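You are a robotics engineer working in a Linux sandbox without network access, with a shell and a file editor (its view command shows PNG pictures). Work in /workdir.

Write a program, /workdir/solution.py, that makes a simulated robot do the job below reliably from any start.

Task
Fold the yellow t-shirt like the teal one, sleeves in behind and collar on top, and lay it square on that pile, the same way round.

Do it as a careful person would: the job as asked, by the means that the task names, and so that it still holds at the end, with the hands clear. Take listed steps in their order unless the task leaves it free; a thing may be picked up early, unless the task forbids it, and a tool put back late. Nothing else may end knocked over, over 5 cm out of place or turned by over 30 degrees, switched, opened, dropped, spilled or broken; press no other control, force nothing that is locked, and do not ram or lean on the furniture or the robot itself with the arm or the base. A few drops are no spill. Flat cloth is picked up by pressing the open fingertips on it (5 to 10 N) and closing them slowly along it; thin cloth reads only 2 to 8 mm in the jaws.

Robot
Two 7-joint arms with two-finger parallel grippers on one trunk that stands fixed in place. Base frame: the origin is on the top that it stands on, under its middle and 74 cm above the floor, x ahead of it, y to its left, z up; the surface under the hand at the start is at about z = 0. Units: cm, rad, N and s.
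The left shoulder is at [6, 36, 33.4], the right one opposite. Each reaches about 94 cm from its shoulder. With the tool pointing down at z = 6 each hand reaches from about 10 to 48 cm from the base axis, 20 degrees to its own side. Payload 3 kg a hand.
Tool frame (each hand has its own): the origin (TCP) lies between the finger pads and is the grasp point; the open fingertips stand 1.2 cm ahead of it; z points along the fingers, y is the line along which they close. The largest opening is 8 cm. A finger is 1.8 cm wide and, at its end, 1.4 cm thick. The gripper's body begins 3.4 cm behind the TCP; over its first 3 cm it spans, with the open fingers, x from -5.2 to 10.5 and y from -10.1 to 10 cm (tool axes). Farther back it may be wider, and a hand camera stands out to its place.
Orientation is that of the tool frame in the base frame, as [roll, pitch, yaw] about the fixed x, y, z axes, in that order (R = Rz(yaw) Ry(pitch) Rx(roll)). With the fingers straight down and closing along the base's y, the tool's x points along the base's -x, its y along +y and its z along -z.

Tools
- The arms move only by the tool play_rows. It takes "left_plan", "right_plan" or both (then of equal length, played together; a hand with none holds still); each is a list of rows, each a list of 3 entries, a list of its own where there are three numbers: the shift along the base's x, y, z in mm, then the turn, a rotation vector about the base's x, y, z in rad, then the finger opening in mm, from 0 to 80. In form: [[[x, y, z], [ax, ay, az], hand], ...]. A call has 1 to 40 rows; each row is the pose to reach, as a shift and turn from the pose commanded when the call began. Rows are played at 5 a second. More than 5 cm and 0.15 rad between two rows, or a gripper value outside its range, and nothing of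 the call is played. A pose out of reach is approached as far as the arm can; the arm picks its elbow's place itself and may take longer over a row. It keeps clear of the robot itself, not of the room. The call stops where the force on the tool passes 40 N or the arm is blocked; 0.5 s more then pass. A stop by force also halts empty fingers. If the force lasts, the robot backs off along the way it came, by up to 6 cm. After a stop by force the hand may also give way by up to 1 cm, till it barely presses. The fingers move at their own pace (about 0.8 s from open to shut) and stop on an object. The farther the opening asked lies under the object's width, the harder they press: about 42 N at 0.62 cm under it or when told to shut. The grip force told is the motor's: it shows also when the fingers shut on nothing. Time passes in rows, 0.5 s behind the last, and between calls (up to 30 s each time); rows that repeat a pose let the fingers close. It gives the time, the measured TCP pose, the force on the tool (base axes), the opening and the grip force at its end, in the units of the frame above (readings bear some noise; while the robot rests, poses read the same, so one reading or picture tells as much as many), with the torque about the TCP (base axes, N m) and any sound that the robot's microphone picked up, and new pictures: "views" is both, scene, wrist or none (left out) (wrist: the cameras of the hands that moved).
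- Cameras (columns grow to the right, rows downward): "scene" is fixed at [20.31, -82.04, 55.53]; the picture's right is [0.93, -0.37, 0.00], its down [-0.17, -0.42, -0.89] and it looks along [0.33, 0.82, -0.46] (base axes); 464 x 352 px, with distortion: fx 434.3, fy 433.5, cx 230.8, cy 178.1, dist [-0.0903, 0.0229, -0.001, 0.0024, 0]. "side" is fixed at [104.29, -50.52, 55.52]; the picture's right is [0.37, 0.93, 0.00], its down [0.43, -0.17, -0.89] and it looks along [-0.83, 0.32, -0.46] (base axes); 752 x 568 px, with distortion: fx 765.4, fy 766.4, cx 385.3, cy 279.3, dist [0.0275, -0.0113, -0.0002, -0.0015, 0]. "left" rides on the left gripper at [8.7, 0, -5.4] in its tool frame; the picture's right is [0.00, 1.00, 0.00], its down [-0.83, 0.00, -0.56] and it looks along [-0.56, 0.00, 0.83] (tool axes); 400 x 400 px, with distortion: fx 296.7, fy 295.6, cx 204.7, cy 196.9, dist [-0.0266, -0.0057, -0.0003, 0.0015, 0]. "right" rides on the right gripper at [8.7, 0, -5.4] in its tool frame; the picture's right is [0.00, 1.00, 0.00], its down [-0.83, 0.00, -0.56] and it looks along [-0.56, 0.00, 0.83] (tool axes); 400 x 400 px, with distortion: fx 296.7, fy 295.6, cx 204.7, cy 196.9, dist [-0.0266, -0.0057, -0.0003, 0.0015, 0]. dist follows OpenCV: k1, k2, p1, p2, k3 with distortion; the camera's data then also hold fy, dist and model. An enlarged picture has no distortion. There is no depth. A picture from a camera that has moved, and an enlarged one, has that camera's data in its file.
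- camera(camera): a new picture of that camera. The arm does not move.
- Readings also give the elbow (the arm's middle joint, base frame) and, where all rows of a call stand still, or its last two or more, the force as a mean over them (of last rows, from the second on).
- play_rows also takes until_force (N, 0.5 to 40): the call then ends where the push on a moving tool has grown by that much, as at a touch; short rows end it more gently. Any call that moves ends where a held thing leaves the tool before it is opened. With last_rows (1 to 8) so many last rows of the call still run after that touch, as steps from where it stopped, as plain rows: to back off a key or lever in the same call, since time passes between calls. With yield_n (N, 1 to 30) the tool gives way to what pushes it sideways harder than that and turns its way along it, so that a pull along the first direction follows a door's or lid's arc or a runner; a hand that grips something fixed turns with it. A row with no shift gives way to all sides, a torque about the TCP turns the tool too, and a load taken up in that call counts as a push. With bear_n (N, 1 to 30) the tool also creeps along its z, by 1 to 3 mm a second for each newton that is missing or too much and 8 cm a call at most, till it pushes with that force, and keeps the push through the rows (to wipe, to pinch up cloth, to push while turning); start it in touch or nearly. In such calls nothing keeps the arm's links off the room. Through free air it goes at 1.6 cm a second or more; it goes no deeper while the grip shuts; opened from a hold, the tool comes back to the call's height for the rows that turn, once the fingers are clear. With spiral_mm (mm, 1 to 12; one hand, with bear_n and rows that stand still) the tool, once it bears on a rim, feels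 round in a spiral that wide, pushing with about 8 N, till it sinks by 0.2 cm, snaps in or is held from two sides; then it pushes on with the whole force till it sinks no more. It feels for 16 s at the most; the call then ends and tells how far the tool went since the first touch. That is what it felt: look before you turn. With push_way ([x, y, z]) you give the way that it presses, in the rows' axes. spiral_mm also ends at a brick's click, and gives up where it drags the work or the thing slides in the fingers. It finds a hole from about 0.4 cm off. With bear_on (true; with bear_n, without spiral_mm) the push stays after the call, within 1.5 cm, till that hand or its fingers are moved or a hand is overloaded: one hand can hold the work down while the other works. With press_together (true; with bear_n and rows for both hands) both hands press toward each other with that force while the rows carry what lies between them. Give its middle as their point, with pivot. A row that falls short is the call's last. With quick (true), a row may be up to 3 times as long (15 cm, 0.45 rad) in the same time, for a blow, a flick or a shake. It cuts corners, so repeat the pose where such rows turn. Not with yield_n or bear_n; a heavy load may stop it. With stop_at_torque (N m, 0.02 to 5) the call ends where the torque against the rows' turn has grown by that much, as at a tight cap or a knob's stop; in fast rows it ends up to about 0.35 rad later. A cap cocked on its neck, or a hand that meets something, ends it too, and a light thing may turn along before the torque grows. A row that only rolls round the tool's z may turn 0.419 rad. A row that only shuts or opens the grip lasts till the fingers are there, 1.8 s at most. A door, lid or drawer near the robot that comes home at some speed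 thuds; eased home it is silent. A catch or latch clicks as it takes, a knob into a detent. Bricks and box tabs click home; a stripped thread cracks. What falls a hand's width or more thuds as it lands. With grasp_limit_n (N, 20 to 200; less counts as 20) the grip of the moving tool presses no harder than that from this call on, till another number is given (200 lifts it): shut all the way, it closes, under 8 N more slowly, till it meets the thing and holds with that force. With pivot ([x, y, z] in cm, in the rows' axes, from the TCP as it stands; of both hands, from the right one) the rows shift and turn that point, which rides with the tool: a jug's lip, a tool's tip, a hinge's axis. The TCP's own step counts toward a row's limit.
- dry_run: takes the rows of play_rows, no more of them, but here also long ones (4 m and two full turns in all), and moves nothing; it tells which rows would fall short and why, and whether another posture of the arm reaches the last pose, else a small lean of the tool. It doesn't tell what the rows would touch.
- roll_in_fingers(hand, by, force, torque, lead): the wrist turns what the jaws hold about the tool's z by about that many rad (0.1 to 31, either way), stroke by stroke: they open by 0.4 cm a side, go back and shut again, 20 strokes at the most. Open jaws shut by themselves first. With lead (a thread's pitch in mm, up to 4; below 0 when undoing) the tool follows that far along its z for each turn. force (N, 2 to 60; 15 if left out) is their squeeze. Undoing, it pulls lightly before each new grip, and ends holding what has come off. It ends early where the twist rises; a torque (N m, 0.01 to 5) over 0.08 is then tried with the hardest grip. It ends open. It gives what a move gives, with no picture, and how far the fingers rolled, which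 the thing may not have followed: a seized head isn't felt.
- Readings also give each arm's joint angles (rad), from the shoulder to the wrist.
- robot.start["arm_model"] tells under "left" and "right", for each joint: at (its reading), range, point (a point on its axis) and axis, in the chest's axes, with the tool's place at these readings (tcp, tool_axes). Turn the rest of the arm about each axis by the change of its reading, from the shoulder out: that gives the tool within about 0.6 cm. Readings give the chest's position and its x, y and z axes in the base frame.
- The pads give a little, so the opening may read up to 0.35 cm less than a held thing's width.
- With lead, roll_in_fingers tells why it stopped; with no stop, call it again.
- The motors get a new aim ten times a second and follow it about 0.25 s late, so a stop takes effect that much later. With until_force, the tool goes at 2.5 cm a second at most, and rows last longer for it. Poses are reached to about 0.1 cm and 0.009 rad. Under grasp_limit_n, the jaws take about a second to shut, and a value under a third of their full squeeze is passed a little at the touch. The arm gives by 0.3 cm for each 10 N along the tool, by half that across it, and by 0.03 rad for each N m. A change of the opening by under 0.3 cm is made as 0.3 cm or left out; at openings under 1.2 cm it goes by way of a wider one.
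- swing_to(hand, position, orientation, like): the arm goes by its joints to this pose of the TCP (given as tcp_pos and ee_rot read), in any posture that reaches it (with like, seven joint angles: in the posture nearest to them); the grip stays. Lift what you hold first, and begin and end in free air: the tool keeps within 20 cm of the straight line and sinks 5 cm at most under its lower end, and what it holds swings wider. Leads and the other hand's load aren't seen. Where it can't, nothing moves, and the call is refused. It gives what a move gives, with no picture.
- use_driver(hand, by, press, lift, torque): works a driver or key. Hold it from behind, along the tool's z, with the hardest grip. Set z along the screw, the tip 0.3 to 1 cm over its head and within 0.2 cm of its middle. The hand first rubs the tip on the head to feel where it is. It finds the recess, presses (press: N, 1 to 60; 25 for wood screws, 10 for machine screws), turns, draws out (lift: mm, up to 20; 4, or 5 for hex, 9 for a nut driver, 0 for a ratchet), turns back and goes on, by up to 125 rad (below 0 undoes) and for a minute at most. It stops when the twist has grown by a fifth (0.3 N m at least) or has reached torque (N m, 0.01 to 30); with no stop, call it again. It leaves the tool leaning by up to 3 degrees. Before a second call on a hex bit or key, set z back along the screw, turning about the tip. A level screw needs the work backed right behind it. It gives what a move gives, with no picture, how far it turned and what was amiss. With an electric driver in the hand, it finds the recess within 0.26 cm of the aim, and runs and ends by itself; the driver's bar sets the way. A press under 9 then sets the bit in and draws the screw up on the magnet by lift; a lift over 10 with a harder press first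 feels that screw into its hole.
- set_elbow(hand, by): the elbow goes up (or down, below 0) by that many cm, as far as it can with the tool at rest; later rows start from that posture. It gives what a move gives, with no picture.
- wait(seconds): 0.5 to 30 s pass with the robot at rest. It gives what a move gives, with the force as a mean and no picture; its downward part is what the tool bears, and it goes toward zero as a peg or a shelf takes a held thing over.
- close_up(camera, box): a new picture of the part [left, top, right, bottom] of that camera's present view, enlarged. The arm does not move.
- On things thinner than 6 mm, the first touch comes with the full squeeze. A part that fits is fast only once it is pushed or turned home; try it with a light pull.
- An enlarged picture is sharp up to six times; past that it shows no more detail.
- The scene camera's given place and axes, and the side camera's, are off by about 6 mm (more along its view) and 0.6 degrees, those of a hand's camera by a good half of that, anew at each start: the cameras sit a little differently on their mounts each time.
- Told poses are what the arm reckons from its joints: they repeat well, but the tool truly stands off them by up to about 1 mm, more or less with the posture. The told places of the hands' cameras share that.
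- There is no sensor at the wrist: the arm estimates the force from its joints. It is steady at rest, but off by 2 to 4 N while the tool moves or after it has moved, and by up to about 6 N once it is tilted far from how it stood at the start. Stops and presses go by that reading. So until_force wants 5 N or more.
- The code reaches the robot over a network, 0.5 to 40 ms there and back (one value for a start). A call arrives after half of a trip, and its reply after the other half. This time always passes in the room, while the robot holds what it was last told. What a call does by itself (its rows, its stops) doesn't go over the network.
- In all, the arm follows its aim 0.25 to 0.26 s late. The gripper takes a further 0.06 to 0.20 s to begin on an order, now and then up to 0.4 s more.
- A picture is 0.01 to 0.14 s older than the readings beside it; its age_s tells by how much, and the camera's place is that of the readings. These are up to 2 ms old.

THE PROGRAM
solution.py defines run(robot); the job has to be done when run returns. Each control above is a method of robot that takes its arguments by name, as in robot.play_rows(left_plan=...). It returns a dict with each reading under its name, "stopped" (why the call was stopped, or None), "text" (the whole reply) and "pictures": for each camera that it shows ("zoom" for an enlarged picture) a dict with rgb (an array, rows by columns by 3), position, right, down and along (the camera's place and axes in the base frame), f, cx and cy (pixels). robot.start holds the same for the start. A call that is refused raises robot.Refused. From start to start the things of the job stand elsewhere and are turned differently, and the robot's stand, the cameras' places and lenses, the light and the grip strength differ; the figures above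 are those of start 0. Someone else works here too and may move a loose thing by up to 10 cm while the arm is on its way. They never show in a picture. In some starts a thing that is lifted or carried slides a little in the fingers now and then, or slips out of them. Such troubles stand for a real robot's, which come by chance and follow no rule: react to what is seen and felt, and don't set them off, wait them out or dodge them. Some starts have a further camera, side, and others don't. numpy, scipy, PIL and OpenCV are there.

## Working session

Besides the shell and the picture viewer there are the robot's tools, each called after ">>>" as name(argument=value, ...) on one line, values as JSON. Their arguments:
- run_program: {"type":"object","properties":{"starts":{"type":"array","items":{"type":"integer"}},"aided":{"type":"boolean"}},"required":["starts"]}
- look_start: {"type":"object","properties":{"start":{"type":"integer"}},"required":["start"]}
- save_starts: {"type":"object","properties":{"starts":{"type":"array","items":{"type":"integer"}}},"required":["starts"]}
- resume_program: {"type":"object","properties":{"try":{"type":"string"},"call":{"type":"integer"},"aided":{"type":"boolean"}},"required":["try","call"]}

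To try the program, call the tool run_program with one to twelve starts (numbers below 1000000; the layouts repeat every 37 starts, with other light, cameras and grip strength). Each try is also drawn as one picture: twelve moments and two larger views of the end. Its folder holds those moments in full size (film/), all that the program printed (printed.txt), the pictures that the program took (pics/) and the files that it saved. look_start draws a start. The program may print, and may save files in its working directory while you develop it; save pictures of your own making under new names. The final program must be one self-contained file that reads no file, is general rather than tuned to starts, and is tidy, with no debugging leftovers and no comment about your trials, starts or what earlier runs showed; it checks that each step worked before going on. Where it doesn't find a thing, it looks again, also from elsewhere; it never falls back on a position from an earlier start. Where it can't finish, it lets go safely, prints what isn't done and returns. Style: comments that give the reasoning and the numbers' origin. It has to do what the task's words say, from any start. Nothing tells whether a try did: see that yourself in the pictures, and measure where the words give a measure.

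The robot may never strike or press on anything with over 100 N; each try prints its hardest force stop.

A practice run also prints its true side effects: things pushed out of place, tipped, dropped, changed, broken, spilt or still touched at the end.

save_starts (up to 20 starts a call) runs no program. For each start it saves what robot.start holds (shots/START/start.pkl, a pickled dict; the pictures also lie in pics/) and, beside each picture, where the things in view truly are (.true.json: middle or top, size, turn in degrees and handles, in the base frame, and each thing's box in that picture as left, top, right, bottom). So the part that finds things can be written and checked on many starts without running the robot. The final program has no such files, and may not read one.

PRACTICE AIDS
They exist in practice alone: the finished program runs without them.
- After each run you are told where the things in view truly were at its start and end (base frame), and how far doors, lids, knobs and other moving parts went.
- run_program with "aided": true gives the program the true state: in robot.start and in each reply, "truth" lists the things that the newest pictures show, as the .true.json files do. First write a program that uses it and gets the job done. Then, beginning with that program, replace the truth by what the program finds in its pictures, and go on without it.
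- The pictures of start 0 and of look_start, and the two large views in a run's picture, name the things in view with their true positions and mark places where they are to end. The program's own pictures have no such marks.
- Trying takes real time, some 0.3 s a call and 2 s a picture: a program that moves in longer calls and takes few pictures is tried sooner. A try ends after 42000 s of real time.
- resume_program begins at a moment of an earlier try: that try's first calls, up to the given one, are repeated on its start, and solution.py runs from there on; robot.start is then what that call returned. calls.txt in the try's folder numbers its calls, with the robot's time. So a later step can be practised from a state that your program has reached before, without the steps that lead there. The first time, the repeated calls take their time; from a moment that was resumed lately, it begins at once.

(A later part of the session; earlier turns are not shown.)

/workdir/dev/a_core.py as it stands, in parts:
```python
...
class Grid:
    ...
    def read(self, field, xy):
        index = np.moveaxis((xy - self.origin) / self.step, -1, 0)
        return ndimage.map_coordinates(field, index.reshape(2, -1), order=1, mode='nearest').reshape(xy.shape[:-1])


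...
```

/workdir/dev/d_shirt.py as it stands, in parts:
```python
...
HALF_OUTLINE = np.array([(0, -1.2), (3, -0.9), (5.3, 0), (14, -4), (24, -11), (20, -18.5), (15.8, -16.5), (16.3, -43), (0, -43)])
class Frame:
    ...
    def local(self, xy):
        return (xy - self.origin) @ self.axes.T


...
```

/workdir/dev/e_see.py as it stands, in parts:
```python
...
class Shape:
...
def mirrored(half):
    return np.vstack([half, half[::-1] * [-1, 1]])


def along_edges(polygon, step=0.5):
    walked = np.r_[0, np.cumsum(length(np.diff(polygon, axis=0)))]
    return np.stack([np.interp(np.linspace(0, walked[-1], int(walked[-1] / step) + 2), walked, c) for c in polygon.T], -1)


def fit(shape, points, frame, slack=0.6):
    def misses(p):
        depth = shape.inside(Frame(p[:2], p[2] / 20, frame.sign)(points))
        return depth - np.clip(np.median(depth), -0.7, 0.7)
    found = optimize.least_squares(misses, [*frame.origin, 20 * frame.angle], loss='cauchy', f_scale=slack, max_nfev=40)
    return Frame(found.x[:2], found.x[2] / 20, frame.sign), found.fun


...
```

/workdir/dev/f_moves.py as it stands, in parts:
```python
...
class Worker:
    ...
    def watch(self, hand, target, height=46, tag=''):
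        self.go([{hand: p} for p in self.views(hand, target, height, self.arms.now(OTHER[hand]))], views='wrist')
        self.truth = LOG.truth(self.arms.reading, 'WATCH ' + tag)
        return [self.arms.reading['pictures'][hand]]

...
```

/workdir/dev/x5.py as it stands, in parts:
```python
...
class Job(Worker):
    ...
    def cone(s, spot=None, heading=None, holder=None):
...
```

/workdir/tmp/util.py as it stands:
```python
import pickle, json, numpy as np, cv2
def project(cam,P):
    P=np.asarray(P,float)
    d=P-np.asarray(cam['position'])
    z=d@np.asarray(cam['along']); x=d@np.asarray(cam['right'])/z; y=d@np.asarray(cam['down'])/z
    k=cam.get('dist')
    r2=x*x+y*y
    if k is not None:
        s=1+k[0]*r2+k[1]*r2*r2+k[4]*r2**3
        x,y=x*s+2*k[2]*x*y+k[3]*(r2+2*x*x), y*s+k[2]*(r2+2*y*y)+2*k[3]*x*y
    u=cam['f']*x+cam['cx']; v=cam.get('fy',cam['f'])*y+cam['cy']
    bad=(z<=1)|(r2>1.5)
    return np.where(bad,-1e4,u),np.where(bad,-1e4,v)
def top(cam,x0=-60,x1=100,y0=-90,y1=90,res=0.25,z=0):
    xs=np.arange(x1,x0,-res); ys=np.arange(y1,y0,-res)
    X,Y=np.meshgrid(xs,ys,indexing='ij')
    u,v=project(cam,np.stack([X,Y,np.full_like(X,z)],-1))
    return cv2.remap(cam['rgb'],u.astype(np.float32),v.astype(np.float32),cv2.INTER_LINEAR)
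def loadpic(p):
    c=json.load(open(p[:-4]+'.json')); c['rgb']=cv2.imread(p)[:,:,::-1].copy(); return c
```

View /workdir/tmp/a.png

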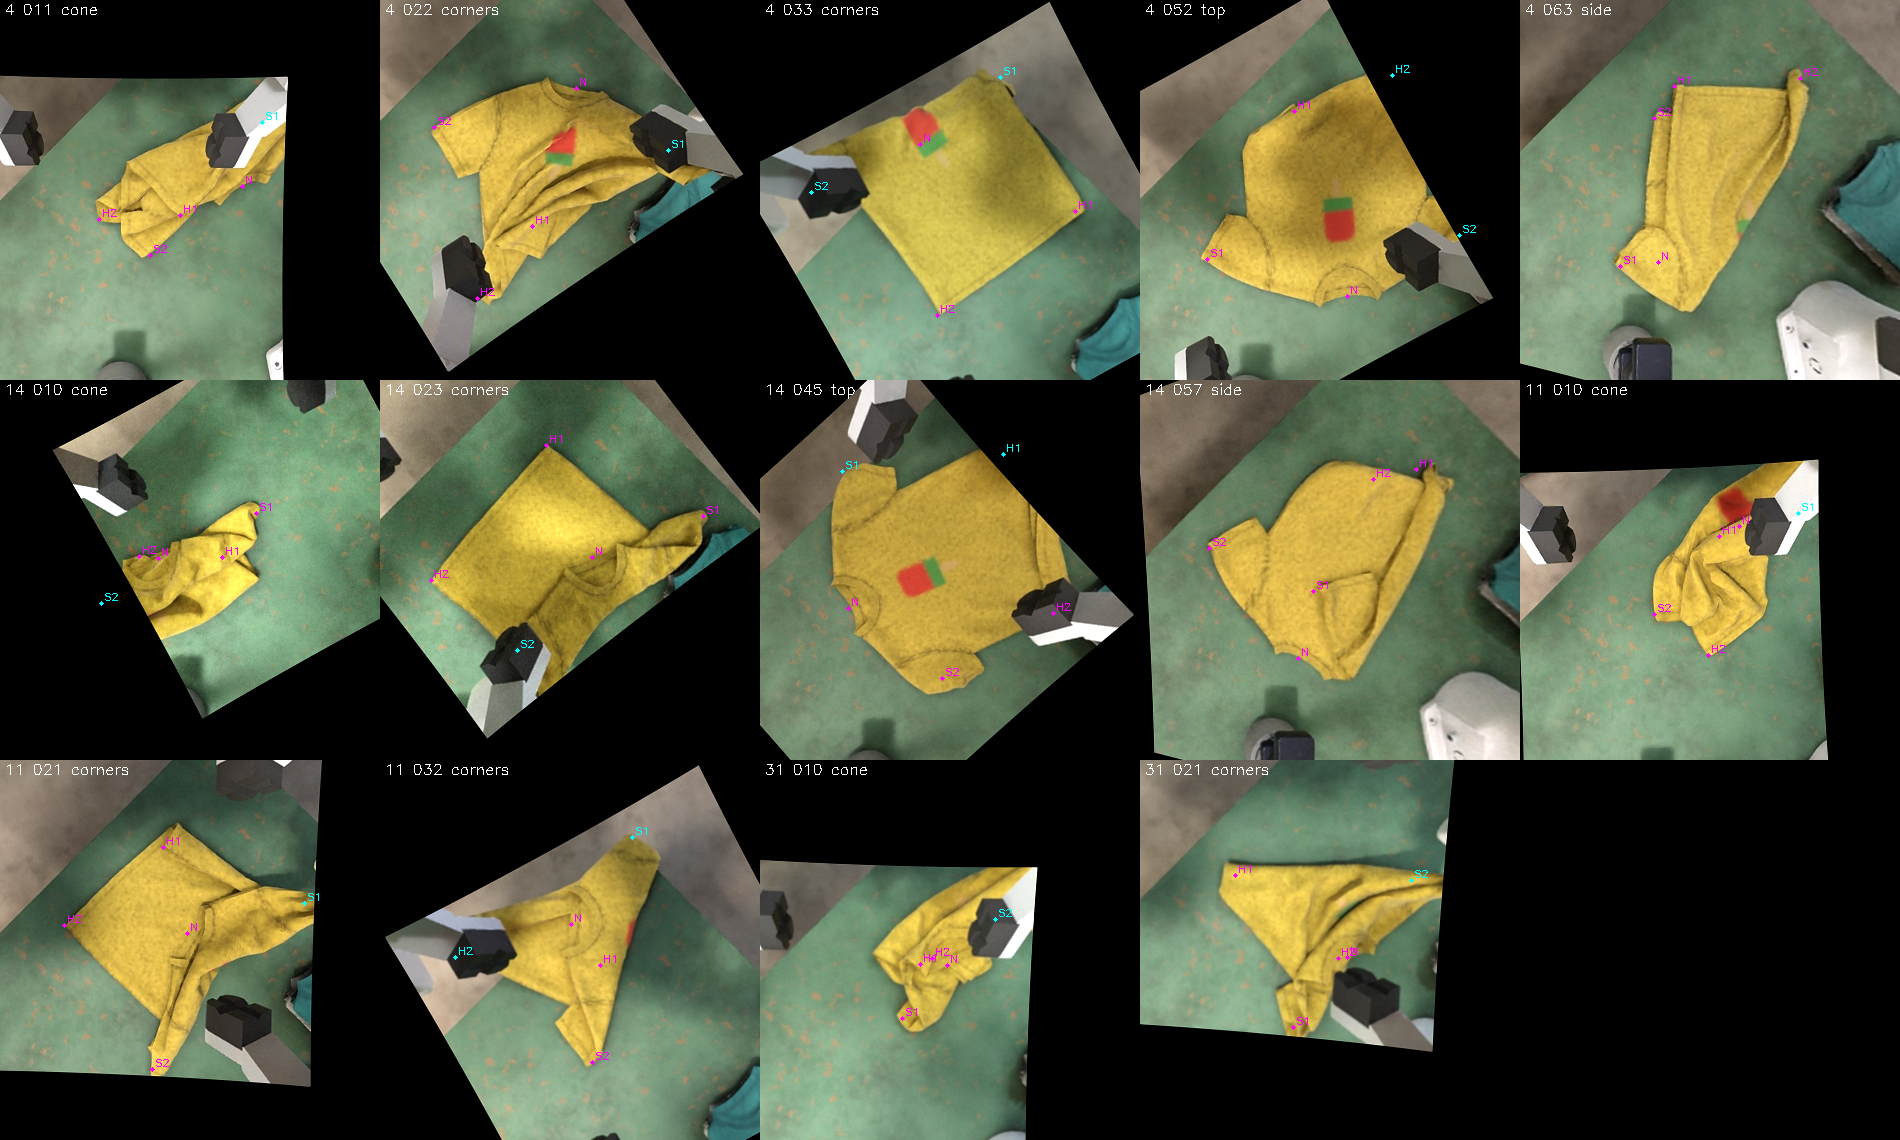

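```bash
cd /workdir && python3 tmp/watch.py 'WATCH|LOOK' 5 360 runs/011_start9 runs/011_start2 runs/011_start21 runs/011_start5 runs/011_start13; cp tmp/a.png tmp/b.png; ls runs/011_start14/pics | grep png | tr '\n' ' '; cat tmp/mont.py
```

```text
000_left.png 000_right.png 000_scene.png 000_side.png 001_left.png 001_right.png 010_right.png 018_left.png 018_right.png 018_scene.png 023_right.png 035_left.png 035_right.png 035_scene.png 045_left.png 052_left.png 052_right.png 052_scene.png 053_left.png 053_right.png 057_left.png 057_right.png 062_left.png 062_right.png import sys,cv2,numpy as np
def mont(files,out,cols=4,h=400):
    ims=[]
    for f in files:
        im=cv2.imread(f)
        if im is None: continue
        s=h/im.shape[0]; im=cv2.resize(im,(int(im.shape[1]*s),h),interpolation=cv2.INTER_AREA if s<1 else cv2.INTER_CUBIC)
        p=f.split('/'); lab=(p[1].split('_',1)[-1].replace('start','s')+' ' if len(p)>2 else '')+p[-1][:-4]
        cv2.putText(im,lab,(4,14),0,0.45,(0,0,0),3); cv2.putText(im,lab,(4,14),0,0.45,(255,255,255),1); ims.append(im)
    rows=[np.hstack(ims[i:i+cols]) for i in range(0,len(ims),cols)]
    W=max(r.shape[1] for r in rows)
    cv2.imwrite(out,np.vstack([np.pad(r,((0,0),(0,W-r.shape[1]),(0,0))) for r in rows]))
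if __name__=='__main__': mont(sys.argv[3:],'/workdir/tmp/a.png',int(sys.argv[1]),int(sys.argv[2]))
```

View /workdir/tmp/b.png

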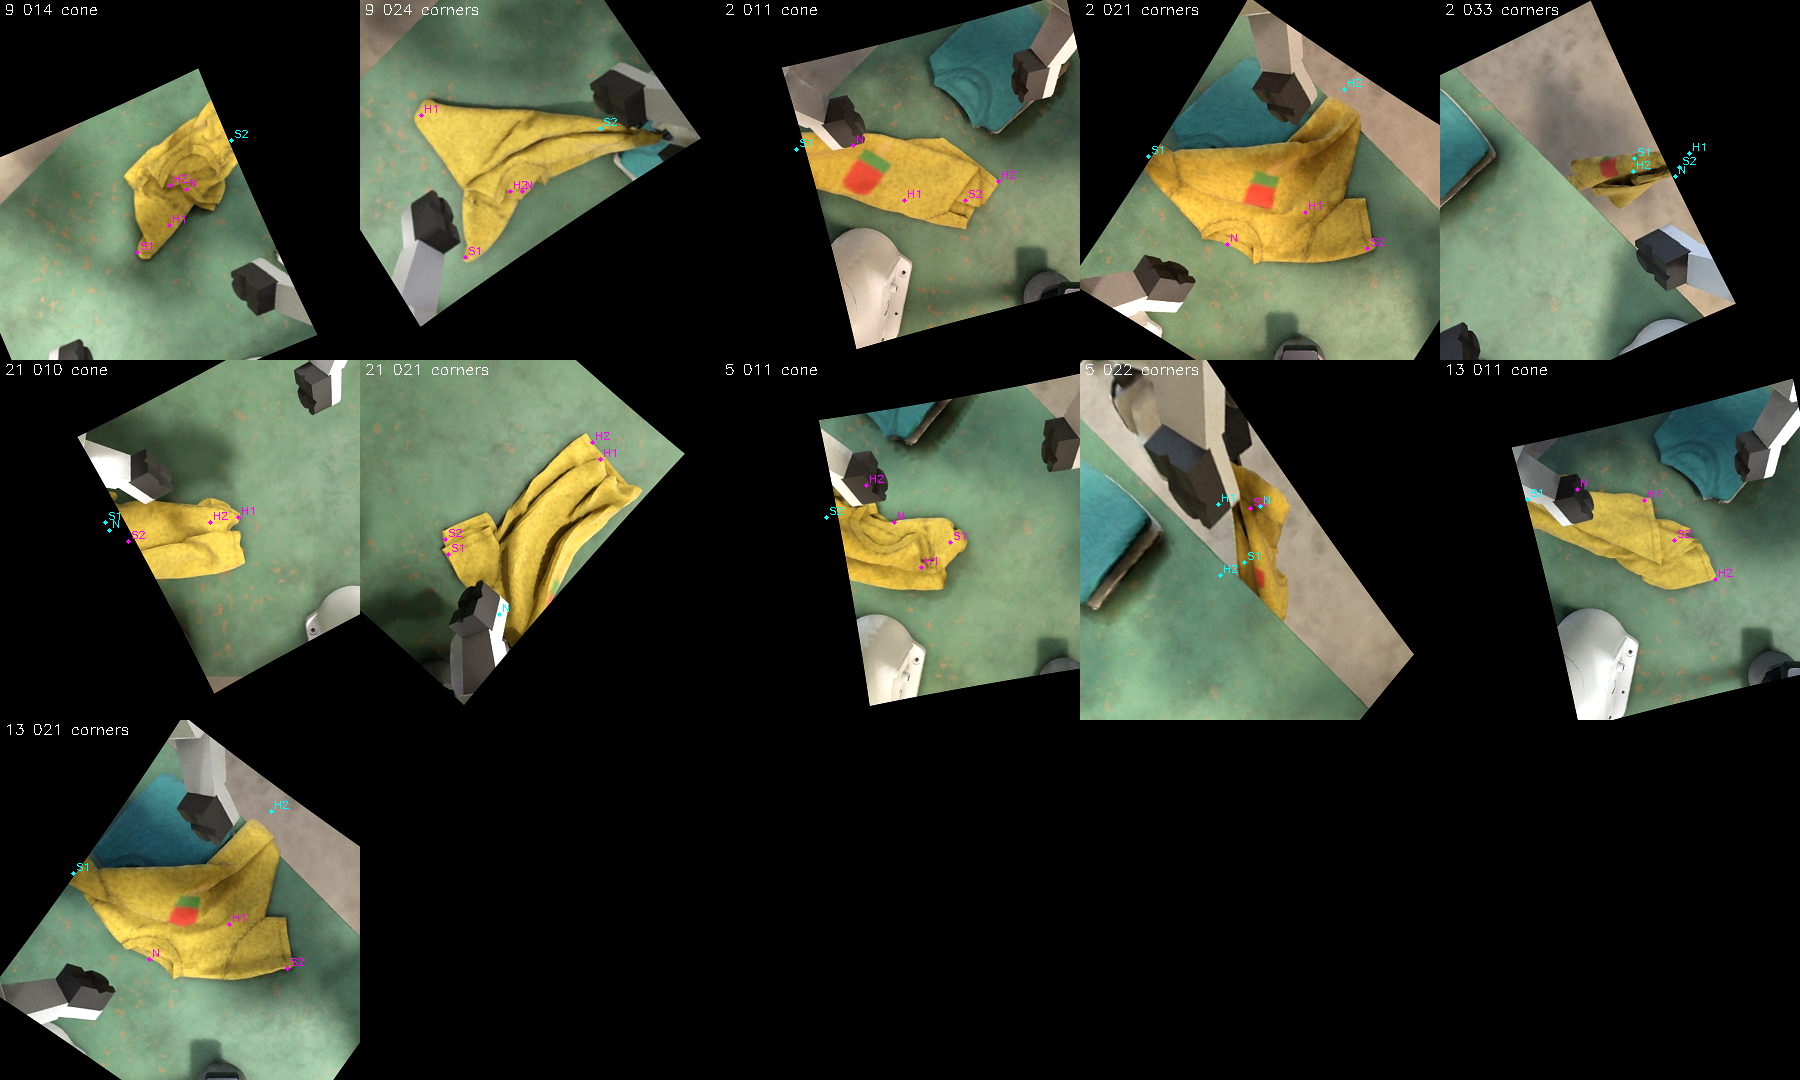

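```bash
cd /workdir && R=runs/011_start; python3 tmp/mont.py 4 380 ${R}14/pics/052_{scene,left,right}.png ${R}14/pics/053_right.png ${R}14/pics/035_{scene,left,right}.png ${R}4/pics/039_scene.png ${R}4/pics/039_{left,right}.png ${R}31/pics/016_scene.png ${R}11/pics/016_scene.png; cat runs/011_start14/calls.txt | cut -c1-150 | head -20; ls runs/011_start14 runs/011_start14/film
```

```text
1 2.7 s play_rows
2 14.5 s dry_run
3 19.3 s play_rows
4 20.8 s play_rows
5 26.8 s play_rows
6 26.8 s dry_run
7 30.1 s play_rows
8 34.3 s dry_run
9 34.4 s dry_run
10 39.7 s play_rows
11 45.9 s play_rows
12 50.2 s play_rows
13 54.7 s play_rows
14 56.0 s play_rows
15 56.1 s dry_run
16 58.6 s play_rows
17 58.9 s dry_run
18 62.2 s play_rows
19 68.3 s play_rows
20 69.7 s play_rows
runs/011_start14:
calls.txt
film
film.png
log.txt
pics
printed.txt
solution.py

runs/011_start14/film:
00_0s.png
01_21s.png
02_34s.png
03_46s.png
04_56s.png
05_68s.png
06_81s.png
07_90s.png
08_103s.png
09_112s.png
10_127s.png
11_134s.png
```

View /workdir/tmp/a.png

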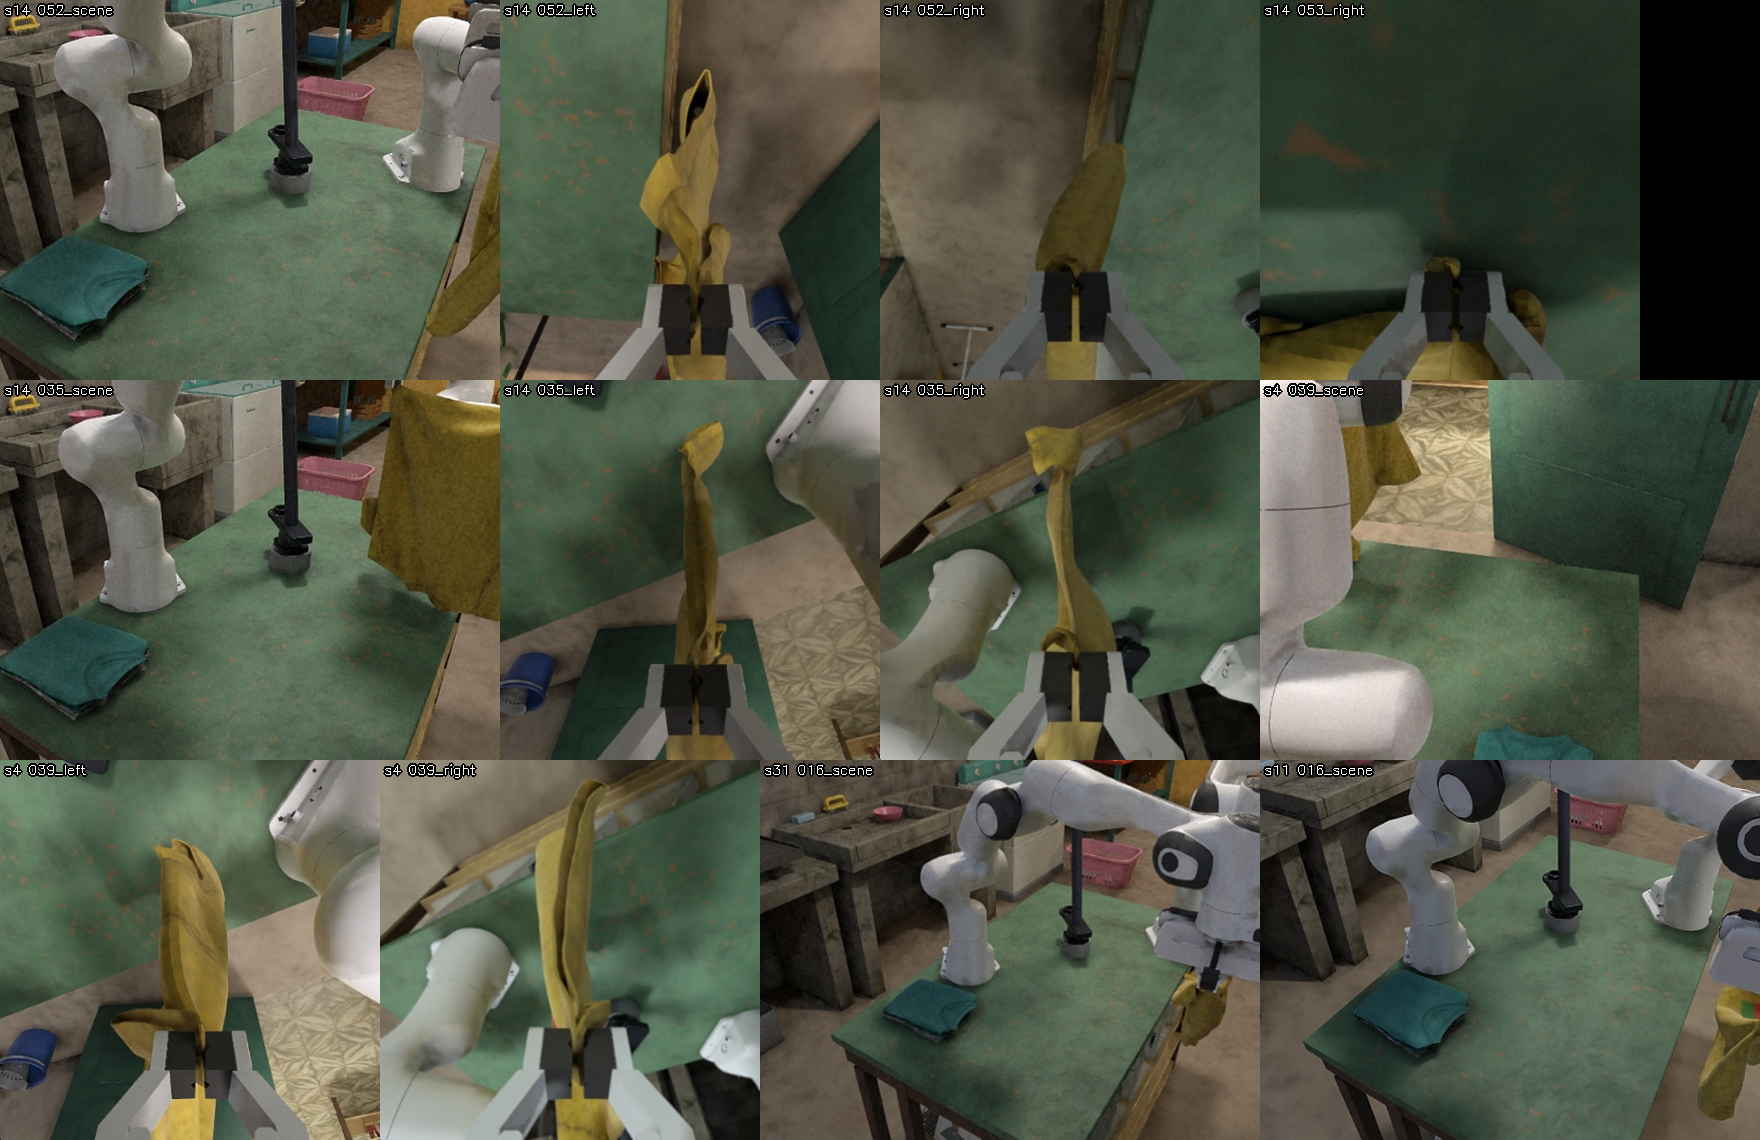

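```bash
cd /workdir
python3 - <<'EOF'
import pickle,glob,numpy as np
for s in (0,7,12,4,14,2,21,31):
    try: d=pickle.load(open(f'shots/{s}/start.pkl','rb'))
    except Exception as e: print(s,e); continue
    m=d['arm_model']
    if s==0:
        print(m.keys(), type(m['left']))
        print(m['right'])
    for h in ('left','right'):
        j=m[h]['joints'] if isinstance(m[h],dict) and 'joints' in m[h] else m[h]
        try: print(s,h,[x['range'] for x in j], d[h+'_joint angles'])
        except Exception as e: print(s,h,e)
EOF
```

```text
dict_keys(['left', 'right']) <class 'dict'>
{'at': [-0.33283, -0.29479, 0.00733, 2.44241, 0.00209, 0.99606, -0.32882], 'range': [[-2.86234, 2.86234], [-1.72788, 1.72788], [-2.86234, 2.86234], [0.10472, 3.03687], [-2.86234, 2.86234], [-0.57596, 3.12414], [-3.64774, 2.07694]], 'point': [[6.0, -36.0, 0.0], [6.0, -36.0, 0.0], [-2.68, -33.0, 30.24], [4.8, -35.52, 32.64], [39.55, -47.29, 18.61], [39.55, -47.29, 18.61], [47.86, -50.12, 7.89]], 'axis': [[0.0, 0.0, 1.0], [0.3266, 0.9451, 0.0], [-0.2746, 0.0949, 0.9569], [0.3201, 0.9474, -0.0021], [0.7937, -0.2694, -0.5454], [0.3211, 0.947, -0.0004], [-0.0021, 0.0003, -1.0]], 'slides': [False, False, False, False, False, False, False], 'tcp': [47.84, -50.11, -2.11], 'tool_axes': [[-1.0, -0.0019, 0.0021], [-0.0019, 1.0, 0.0003], [-0.0021, 0.0003, -1.0]]}
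0 left string indices must be integers, not 'str'
0 right string indices must be integers, not 'str'
7 left string indices must be integers, not 'str'
7 right string indices must be integers, not 'str'
12 left string indices must be integers, not 'str'
12 right string indices must be integers, not 'str'
4 left string indices must be integers, not 'str'
4 right string indices must be integers, not 'str'
14 left string indices must be integers, not 'str'
14 right string indices must be integers, not 'str'
2 left string indices must be integers, not 'str'
2 right string indices must be integers, not 'str'
21 left string indices must be integers, not 'str'
21 right string indices must be integers, not 'str'
31 left string indices must be integers, not 'str'
31 right string indices must be integers, not 'str'
```

```bash
cd /workdir && python3 - <<'EOF'
import pickle,glob,numpy as np
for s in range(0,37):
    try: d=pickle.load(open(f'shots/{s}/start.pkl','rb'))
    except Exception as e: continue
    m=d['arm_model']
    print(s,*[(np.round(m[h]['range'][6],2).tolist(), np.round(d[h+'_joint angles'],1).tolist(), np.round(d[h+'_ee_rot'][2],2)) for h in ('left','right')], 'side' in d['pictures'])
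print(m['left'])
EOF
grep -m3 'dry stop' runs/011_start0/log.txt | cut -c1-500; grep -m1 'dry stop' runs/011_start7/log.txt | cut -c1-500;  grep -m1 'dry stop' runs/011_start12/log.txt | cut -c1-500; grep -h 'dry stop' runs/011_start{14,4,11,2,21,5,13}/log.txt | cut -c1-330
```

```text
0 ([-3.65, 2.08], [0.6, 0.1, 0.1, 2.0, -0.0, 1.1, 0.7], np.float64(-3.14)) ([-3.65, 2.08], [-0.3, -0.3, 0.0, 2.4, 0.0, 1.0, -0.3], np.float64(-3.14)) True
1 ([-3.65, 2.08], [-0.3, -0.4, -0.0, 2.5, -0.0, 1.1, -0.3], np.float64(-3.14)) ([-3.65, 2.08], [0.6, 0.3, 0.1, 1.6, -0.0, 1.2, 0.7], np.float64(-3.14)) True
2 ([-3.65, 2.08], [-0.5, -0.5, 0.0, 2.6, 0.0, 1.1, -0.5], np.float64(3.14)) ([-3.65, 2.08], [0.7, 0.3, 0.1, 1.8, -0.0, 1.1, 0.7], np.float64(3.14)) True
3 ([-3.65, 2.08], [-0.1, 0.4, 1.1, 1.8, -0.3, 1.2, 1.1], np.float64(-3.14)) ([-3.65, 2.08], [0.0, -1.0, -0.4, 2.8, -0.3, 1.3, -0.1], np.float64(-3.14)) True
4 ([-3.65, 2.08], [0.6, 0.3, 0.1, 1.6, -0.0, 1.2, 0.7], np.float64(-3.14)) ([-3.65, 2.08], [-0.4, -0.3, 0.0, 2.5, 0.0, 0.9, -0.3], np.float64(-3.14)) True
5 ([-3.65, 2.08], [-0.5, -0.5, 0.0, 2.8, 0.0, 0.9, -0.5], np.float64(-3.14)) ([-3.65, 2.08], [0.6, 0.2, 0.1, 1.7, -0.0, 1.2, 0.7], np.float64(-3.14)) True
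6 ([-3.65, 2.08], [0.1, -1.0, -0.3, 2.9, -0.2, 1.3, 0.0], np.float64(-3.14)) ([-3.65, 2.08], [0.7, 0.1, 0.1, 1.9, -0.0, 1.2, 0.8], np.float64(3.14)) True
7 ([-3.65, 2.08], [0.7, 0.3, 0.1, 1.7, -0.0, 1.1, 0.7], np.float64(-3.14)) ([-3.65, 2.08], [-0.2, -0.9, -0.0, 2.7, -0.0, 1.3, -0.2], np.float64(3.14)) True
8 ([-3.65, 2.08], [0.1, -0.7, -0.5, 2.8, -0.4, 1.0, -0.1], np.float64(3.14)) ([-3.65, 2.08], [0.7, 0.4, 0.1, 1.5, -0.0, 1.3, 0.8], np.float64(-3.14)) True
9 ([-3.65, 2.08], [0.1, 0.6, 0.9, 1.6, -0.5, 1.1, 1.1], np.float64(-3.14)) ([-3.65, 2.08], [-0.2, -0.7, 0.0, 2.7, 0.0, 1.1, -0.2], np.float64(-3.14)) True
10 ([-3.65, 2.08], [-0.5, -0.4, 0.0, 2.7, 0.0, 0.9, -0.5], np.float64(3.14)) ([-3.65, 2.08], [0.6, 0.4, 0.1, 1.7, -0.0, 1.1, 0.6], np.float64(3.14)) True
11 ([-3.65, 2.08], [0.7, 0.4, -0.0, 1.6, 0.0, 1.2, 0.7], np.float64(-3.14)) ([-3.65, 2.08], [-0.4, -0.4, -0.0, 2.4, -0.0, 1.1, -0.4], np.float64(3.14)) True
12 ([-3.65, 2.08], [0.7, 0.4, 0.1, 1.5, -0.0, 1.2, 0.8], np.float64(-3.14)) ([-3.65, 2.08], [-0.3, -0.5, 0.0, 2.7, 0.0, 1.0, -0.3], np.float64(-3.14)) True
13 ([-3.65, 2.08], [0.1, -0.8, -0.3, 2.9, -0.3, 1.0, -0.0], np.float64(-3.14)) ([-3.65, 2.08], [0.6, 0.3, 0.1, 1.7, -0.0, 1.1, 0.7], np.float64(-3.14)) True
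14 ([-3.65, 2.08], [0.7, 0.1, 0.1, 2.1, -0.0, 1.0, 0.7], np.float64(3.14)) ([-3.65, 2.08], [-0.1, -0.9, -0.1, 2.8, -0.1, 1.2, -0.1], np.float64(3.14)) True
15 ([-3.65, 2.08], [0.6, 0.4, 0.1, 1.7, -0.0, 1.1, 0.7], np.float64(-3.14)) ([-3.65, 2.08], [-0.3, -0.5, -0.0, 2.5, -0.0, 1.1, -0.3], np.float64(-3.14)) True
16 ([-3.65, 2.08], [-0.4, -0.3, 0.0, 2.5, 0.0, 1.0, -0.4], np.float64(3.14)) ([-3.65, 2.08], [0.6, 0.2, 0.1, 1.7, -0.0, 1.2, 0.7], np.float64(-3.14)) True
17 ([-3.65, 2.08], [-0.1, 0.6, 1.1, 1.7, -0.6, 1.2, 1.1], np.float64(-3.14)) ([-3.65, 2.08], [-0.2, -0.9, -0.1, 2.8, -0.0, 1.2, -0.3], np.float64(3.14)) True
18 ([-3.65, 2.08], [0.2, 0.5, 0.6, 1.6, -0.3, 1.1, 1.0], np.float64(3.14)) ([-3.65, 2.08], [-0.4, -0.6, -0.0, 2.6, -0.0, 1.1, -0.4], np.float64(3.14)) True
19 ([-3.65, 2.08], [0.6, 0.5, 0.1, 1.5, -0.0, 1.2, 0.7], np.float64(3.14)) ([-3.65, 2.08], [-0.3, -0.9, -0.1, 2.8, -0.1, 1.3, -0.3], np.float64(-3.14)) True
20 ([-3.65, 2.08], [0.6, 0.1, 0.1, 2.0, -0.0, 1.0, 0.7], np.float64(-3.14)) ([-3.65, 2.08], [-0.5, -0.5, -0.0, 2.5, -0.0, 1.1, -0.5], np.float64(-3.14)) True
21 ([-3.65, 2.08], [0.1, -0.9, -0.5, 2.9, -0.4, 1.2, -0.1], np.float64(-3.14)) ([-3.65, 2.08], [0.6, 0.3, 0.1, 1.6, -0.0, 1.2, 0.7], np.float64(3.14)) True
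22 ([-3.65, 2.08], [0.6, 0.2, 0.1, 1.9, -0.0, 1.0, 0.7], np.float64(-3.14)) ([-3.65, 2.08], [0.1, -0.7, -0.6, 2.8, -0.4, 1.0, -0.2], np.float64(-3.14)) True
23 ([-3.65, 2.08], [-0.2, -0.6, 0.0, 2.6, 0.0, 1.2, -0.2], np.float64(-3.14)) ([-3.65, 2.08], [0.7, 0.2, 0.1, 1.9, -0.0, 1.0, 0.8], np.float64(-3.14)) True
24 ([-3.65, 2.08], [0.7, 0.2, 0.1, 1.8, -0.0, 1.2, 0.8], np.float64(-3.14)) ([-3.65, 2.08], [-0.5, -0.5, -0.0, 2.5, -0.0, 1.1, -0.5], np.float64(3.14)) True
25 ([-3.65, 2.08], [0.5, 0.2, 0.2, 1.7, -0.0, 1.2, 0.7], np.float64(3.14)) ([-3.65, 2.08], [-0.1, -0.9, -0.2, 2.8, -0.1, 1.3, -0.2], np.float64(3.14)) True
26 ([-3.65, 2.08], [0.7, 0.3, 0.0, 1.8, -0.0, 1.0, 0.7], np.float64(-3.14)) ([-3.65, 2.08], [-0.4, -0.7, 0.1, 2.8, 0.0, 1.0, -0.4], np.float64(-3.14)) True
27 ([-3.65, 2.08], [0.6, 0.2, 0.1, 1.9, -0.0, 1.0, 0.7], np.float64(-3.14)) ([-3.65, 2.08], [-0.2, -0.8, 0.1, 2.9, 0.1, 1.0, -0.2], np.float64(3.14)) True
28 ([-3.65, 2.08], [0.6, 0.2, 0.0, 1.8, -0.0, 1.1, 0.6], np.float64(-3.14)) ([-3.65, 2.08], [-0.6, -0.5, 0.0, 2.7, 0.0, 1.0, -0.6], np.float64(-3.14)) True
29 ([-3.65, 2.08], [0.6, 0.4, 0.2, 1.6, -0.1, 1.1, 0.8], np.float64(-3.14)) ([-3.65, 2.08], [-0.2, -0.8, -0.1, 2.7, -0.0, 1.2, -0.2], np.float64(3.14)) True
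30 ([-3.65, 2.08], [0.3, 0.2, 0.5, 1.8, -0.1, 1.2, 0.9], np.float64(3.14)) ([-3.65, 2.08], [-0.4, -0.3, 0.0, 2.4, 0.0, 1.1, -0.4], np.float64(3.14)) True
31 ([-3.65, 2.08], [0.7, 0.4, 0.0, 1.4, -0.0, 1.3, 0.8], np.float64(-3.14)) ([-3.65, 2.08], [-0.6, -0.5, 0.1, 2.7, 0.0, 0.9, -0.6], np.float64(3.14)) True
32 ([-3.65, 2.08], [0.6, 0.0, 0.1, 2.0, -0.0, 1.1, 0.7], np.float64(-3.14)) ([-3.65, 2.08], [0.1, -0.8, -0.6, 2.9, -0.5, 1.1, -0.1], np.float64(-3.14)) True
33 ([-3.65, 2.08], [0.6, 0.4, 0.1, 1.6, -0.0, 1.1, 0.8], np.float64(-3.14)) ([-3.65, 2.08], [-0.4, -0.4, 0.0, 2.5, 0.0, 1.0, -0.4], np.float64(3.14)) True
34 ([-3.65, 2.08], [-0.6, -0.4, 0.0, 2.6, 0.0, 1.0, -0.5], np.float64(-3.14)) ([-3.65, 2.08], [0.7, 0.4, 0.0, 1.5, -0.0, 1.3, 0.8], np.float64(-3.14)) True
35 ([-3.65, 2.08], [0.7, 0.3, 0.1, 1.6, -0.0, 1.2, 0.8], np.float64(-3.14)) ([-3.65, 2.08], [-0.4, -0.6, 0.0, 2.8, 0.0, 0.9, -0.4], np.float64(3.14)) True
36 ([-3.65, 2.08], [0.6, 0.3, 0.0, 1.7, -0.0, 1.1, 0.6], np.float64(-3.14)) ([-3.65, 2.08], [-0.4, -0.5, 0.0, 2.7, 0.0, 0.9, -0.4], np.float64(3.14)) True
{'at': [0.60353, 0.27506, 0.03194, 1.74428, -0.00995, 1.12242, 0.64001], 'range': [[-2.86234, 2.86234], [-1.72788, 1.72788], [-2.86234, 2.86234], [0.10472, 3.03687], [-2.86234, 2.86234], [-0.57596, 3.12414], [-3.64774, 2.07694]], 'point': [[6.0, 36.0, 0.0], [6.0, 36.0, 0.0], [13.06, 31.13, 30.42], [19.45, 26.41, 28.18], [50.15, 3.71, 18.97], [50.15, 3.71, 18.97], [57.22, -1.53, 8.27]], 'axis': [[0.0, 0.0, -1.0], [0.5676, 0.8233, 0.0], [-0.2235, 0.1541, -0.9624], [0.5927, 0.8054, -0.0087], [-0.7236, 0.5371, 0.4335], [0.5962, 0.8029, 0.0003], [-0.0003, -0.0002, 1.0]], 'slides': [False, False, False, False, False, False, False], 'tcp': [57.22, -1.53, -1.73], 'tool_axes': [[-1.0, -0.0013, -0.0003], [-0.0013,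 1.0, 0.0002], [0.0003, 0.0002, -1.0]]}
   dry stop 2 of 9 {'l': [32.4, 47.2, 42.8, -0.8, -0.0, -0.0], 'r': [55.8, -20.6, 13.9, 3.2, -0.0, -0.0]} right hand fall short: 15, 16, 17, 18, 19, 20, 21, 22 (row 14: joint 7 at its end (1 is at shoulder); short by 0.3 cm and 0.471 rad; another posture of arm reaches last pose)
   dry stop 5 of 12 {'l': [32.0, 48.0, 42.0, -0.8, 0.0, 0.0], 'r': [56.5, -20.5, 12.0, 3.3, 0.0, 0.0]} right hand fall short: 18, 19, 20, 21, 22, 23 (row 17: joint 7 at its end (1 is at shoulder); short by 0.2 cm and 0.349 rad; another posture of arm reaches last pose)
   dry stop 5 of 12 {'l': [32.0, 48.0, 42.0, -0.8, 0.0, 0.0], 'r': [56.5, -20.5, 12.0, 3.3, 0.0, 0.0]} right hand fall short: 18, 19, 20, 21, 22, 23 (row 17: joint 7 at its end (1 is at shoulder); short by 0.3 cm and 0.349 rad; another posture of arm reaches last pose)
   dry stop 2 of 9 {'l': [32.4, 47.2, 42.8, -0.8, -0.0, -0.0], 'r': [55.6, -23.2, 13.9, 3.2, -0.0, -0.0]} right hand fall short: 15, 16, 17, 18, 19, 20, 21, 22 (row 14: joint 7 at its end (1 is at shoulder); short by 0.3 cm and 0.419 rad; another posture of arm reaches last pose)
   dry stop 2 of 9 {'l': [32.4, 47.2, 42.8, -0.8, -0.0, -0.0], 'r': [59.0, -28.5, 13.9, 3.2, -0.0, -0.0]} right hand fall short: 15, 16, 17, 18, 19, 20, 21, 22 (row 14: joint 7 at its end (1 is at shoulder); short by 0.3 cm and 0.367 rad; another posture of arm reaches last pose)
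   dry stop 7 of 10 {'l': [11.3, -14.8, 35.0, -0.9, -0.2, 0.2], 'r': [34.5, -42.4, 35.0, 2.3, 0.0, 0.0]} left hand fall short: (row 24: arm meet other arm; short by 0.8 cm and 0.017 rad; another posture of arm reaches last pose)
   dry stop 0 of 3 {'l': [31.7, -30.2, 18.7, 0.3, -0.1, -0.0]} left hand fall short: 3, 4, 5, 6, 7, 8, 9, 10 (row 2: arm meet other arm; short by 3.4 cm and 0.052 rad; another posture of arm reaches last pose)
   dry stop 0 of 6 {'l': [31.5, -25.5, 18.3, 0.3, 0.0, -0.0]} left hand fall short: 4, 5 (row 3: arm meet other arm; short by 1.2 cm and 0.0 rad; another posture of arm reaches last pose)
   dry stop 0 of 6 {'l': [32.5, -28.8, 18.1, 0.3, 0.0, -0.0]} left hand fall short: 3, 4, 5, 6, 7, 8, 9, 10, 11, 12, 13, 14, 15, 16, 17, 18, 19, 20 (row 2: arm meet other arm; short by 3.1 cm and 0.0 rad; another posture of arm reaches last pose)
   dry stop 0 of 6 {'l': [30.5, -30.7, 21.8, 0.3, 0.0, -0.0]} left hand fall short: 3, 4, 5, 6, 7, 8, 9, 10, 11, 12, 13, 14, 15 (row 2: arm meet other arm; short by 2.9 cm and 0.017 rad; another posture of arm reaches last pose)
   dry stop 0 of 3 {'l': [31.2, -30.8, 18.7, 0.1, -0.1, 0.1]} left hand fall short: 3, 4, 5, 6, 7, 8, 9, 10, 11, 12 (row 2: arm meet other arm; short by 2.4 cm and 0.087 rad; another posture of arm reaches last pose)
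   dry stop 0 of 3 {'l': [31.7, -30.2, 18.7, 0.3, -0.1, -0.0]} left hand fall short: 3, 4, 5, 6, 7, 8, 9, 10 (row 2: arm meet other arm; short by 2.2 cm and 0.035 rad; another posture of arm reaches last pose)
   dry stop 0 of 6 {'l': [32.3, -21.9, 19.4, 0.3, -0.0, 0.0]} left hand fall short: 5, 6, 7, 8, 9, 10, 11, 12, 13, 14, 15, 16, 17 (row 4: arm meet other arm; short by 3.8 cm and 0.017 rad; another posture of arm reaches last pose)
   dry stop 0 of 6 {'l': [32.4, -28.8, 18.2, 0.3, -0.0, 0.0]} left hand fall short: 3, 4, 5, 6, 7, 8, 9, 10, 11, 12, 13, 14, 15, 16, 17, 18, 19, 20 (row 2: arm meet other arm; short by 1.1 cm and 0.0 rad; another posture of arm reaches last pose)
   dry stop 0 of 6 {'l': [30.5, -30.7, 21.8, 0.3, -0.0, 0.0]} left hand fall short: 3, 4, 5, 6, 7, 8, 9, 10, 11, 12, 13, 14, 15 (row 2: arm meet other arm; short by 1.9 cm and 0.0 rad; another posture of arm reaches last pose)
   dry stop 0 of 3 {'l': [31.2, -30.8, 18.7, 0.1, -0.1, 0.1]} left hand fall short: 3, 4, 5, 6, 7, 8, 9, 10, 11, 12 (row 2: arm meet other arm; short by 1.0 cm and 0.035 rad; another posture of arm reaches last pose)
   dry stop 0 of 6 {'l': [31.6, -22.2, 19.4, 0.1, -0.0, 0.0]} left hand fall short: 5, 6 (row 4: arm meet other arm; short by 2.3 cm and 0.035 rad; another posture of arm reaches last pose)
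   dry stop 0 of 6 {'l': [32.2, -28.9, 18.2, 0.3, -0.0, 0.0]} left hand fall short: 3, 4, 5, 6, 7, 8, 9, 10, 11, 12, 13, 14, 15, 16, 17, 18, 19, 20, 21, 22, 23 (row 2: arm meet other arm; short by 0.8 cm and 0.0 rad; another posture of arm reaches last pose)
   dry stop 0 of 6 {'l': [30.0, -30.9, 21.8, 0.2, -0.0, 0.0]} left hand fall short: 3, 4, 5, 6, 7, 8, 9, 10, 11, 12, 13, 14, 15, 16, 17, 18 (row 2: arm meet other arm; short by 1.5 cm and 0.017 rad; another posture of arm reaches last pose)
```

```bash
cd /workdir && cat > tmp/t20.py <<'EOF'
import sys,glob,numpy as np,cv2
sys.path.insert(0,'/workdir/tmp')
exec(''.join(open(f'/workdir/dev/{f}.py').read() for f in ('a_core','b_arms','c_plan','d_shirt','e_see')))
import util,watch
def pic(d,n):
    return [util.loadpic(f) for f in sorted(glob.glob(f'/workdir/runs/{d}/pics/{n}_*.png')) if 'scene' not in f and 'side' not in f]
def draw(p,G,tpl,res=0.075,box=(-28,28,-48,6)):
    xs=np.arange(box[0],box[1],res); ys=np.arange(box[3],box[2],-res)
    P=G(np.dstack(np.meshgrid(xs,ys)))
    u,v=project(p,np.dstack([P,np.full(P.shape[:2],0.4)])); im=np.ascontiguousarray(cv2.remap(p['rgb'],u,v,cv2.INTER_CUBIC))
    px=lambda q:(int((q[0]-box[0])/res),int((box[3]-q[1])/res))
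    for x in range(-25,30,5):
        for y in range(-45,6,5): cv2.drawMarker(im,px((x,y)),(0,0,255),0,5)
    for q in along_edges(mirrored(tpl),0.7): cv2.circle(im,px(q),1,(255,0,255),-1)
    return im
if __name__=='__main__':
    ims=[]
    for d,n,neck,ang in (('011_start14','045',(30.9,3.1),108),('011_start4','052',(19.4,-18.3),180),('011_start14','057',(15.7,-5.4),153),('011_start4','022',(51.6,-25.1),-10)):
        ps=pic(d,n); sh=Shape(ps,(35,-10))
        G=Frame(neck,np.radians(ang)); G=Frame(G([0,1]),G.angle)
        top=along_edges(mirrored(HALF_OUTLINE[:5])[:5]); top=np.vstack([top,top*[-1,1]])
        G,miss=fit(sh,top,G,0.4); print(G.local(np.array(neck)))
        ims.append(draw(ps[0],G,HALF_OUTLINE))
    cv2.imwrite('/workdir/tmp/a.png',np.vstack([np.hstack(ims[:2]),np.hstack(ims[2:])])[:,:,::-1])
EOF
python3 tmp/t20.py
```

```text
[-0.47582881 -1.60778522]
[-2.05082254 -1.0799847 ]
[-0.38688596 -1.70000296]
[ 3.80422802 -1.56919148]
```

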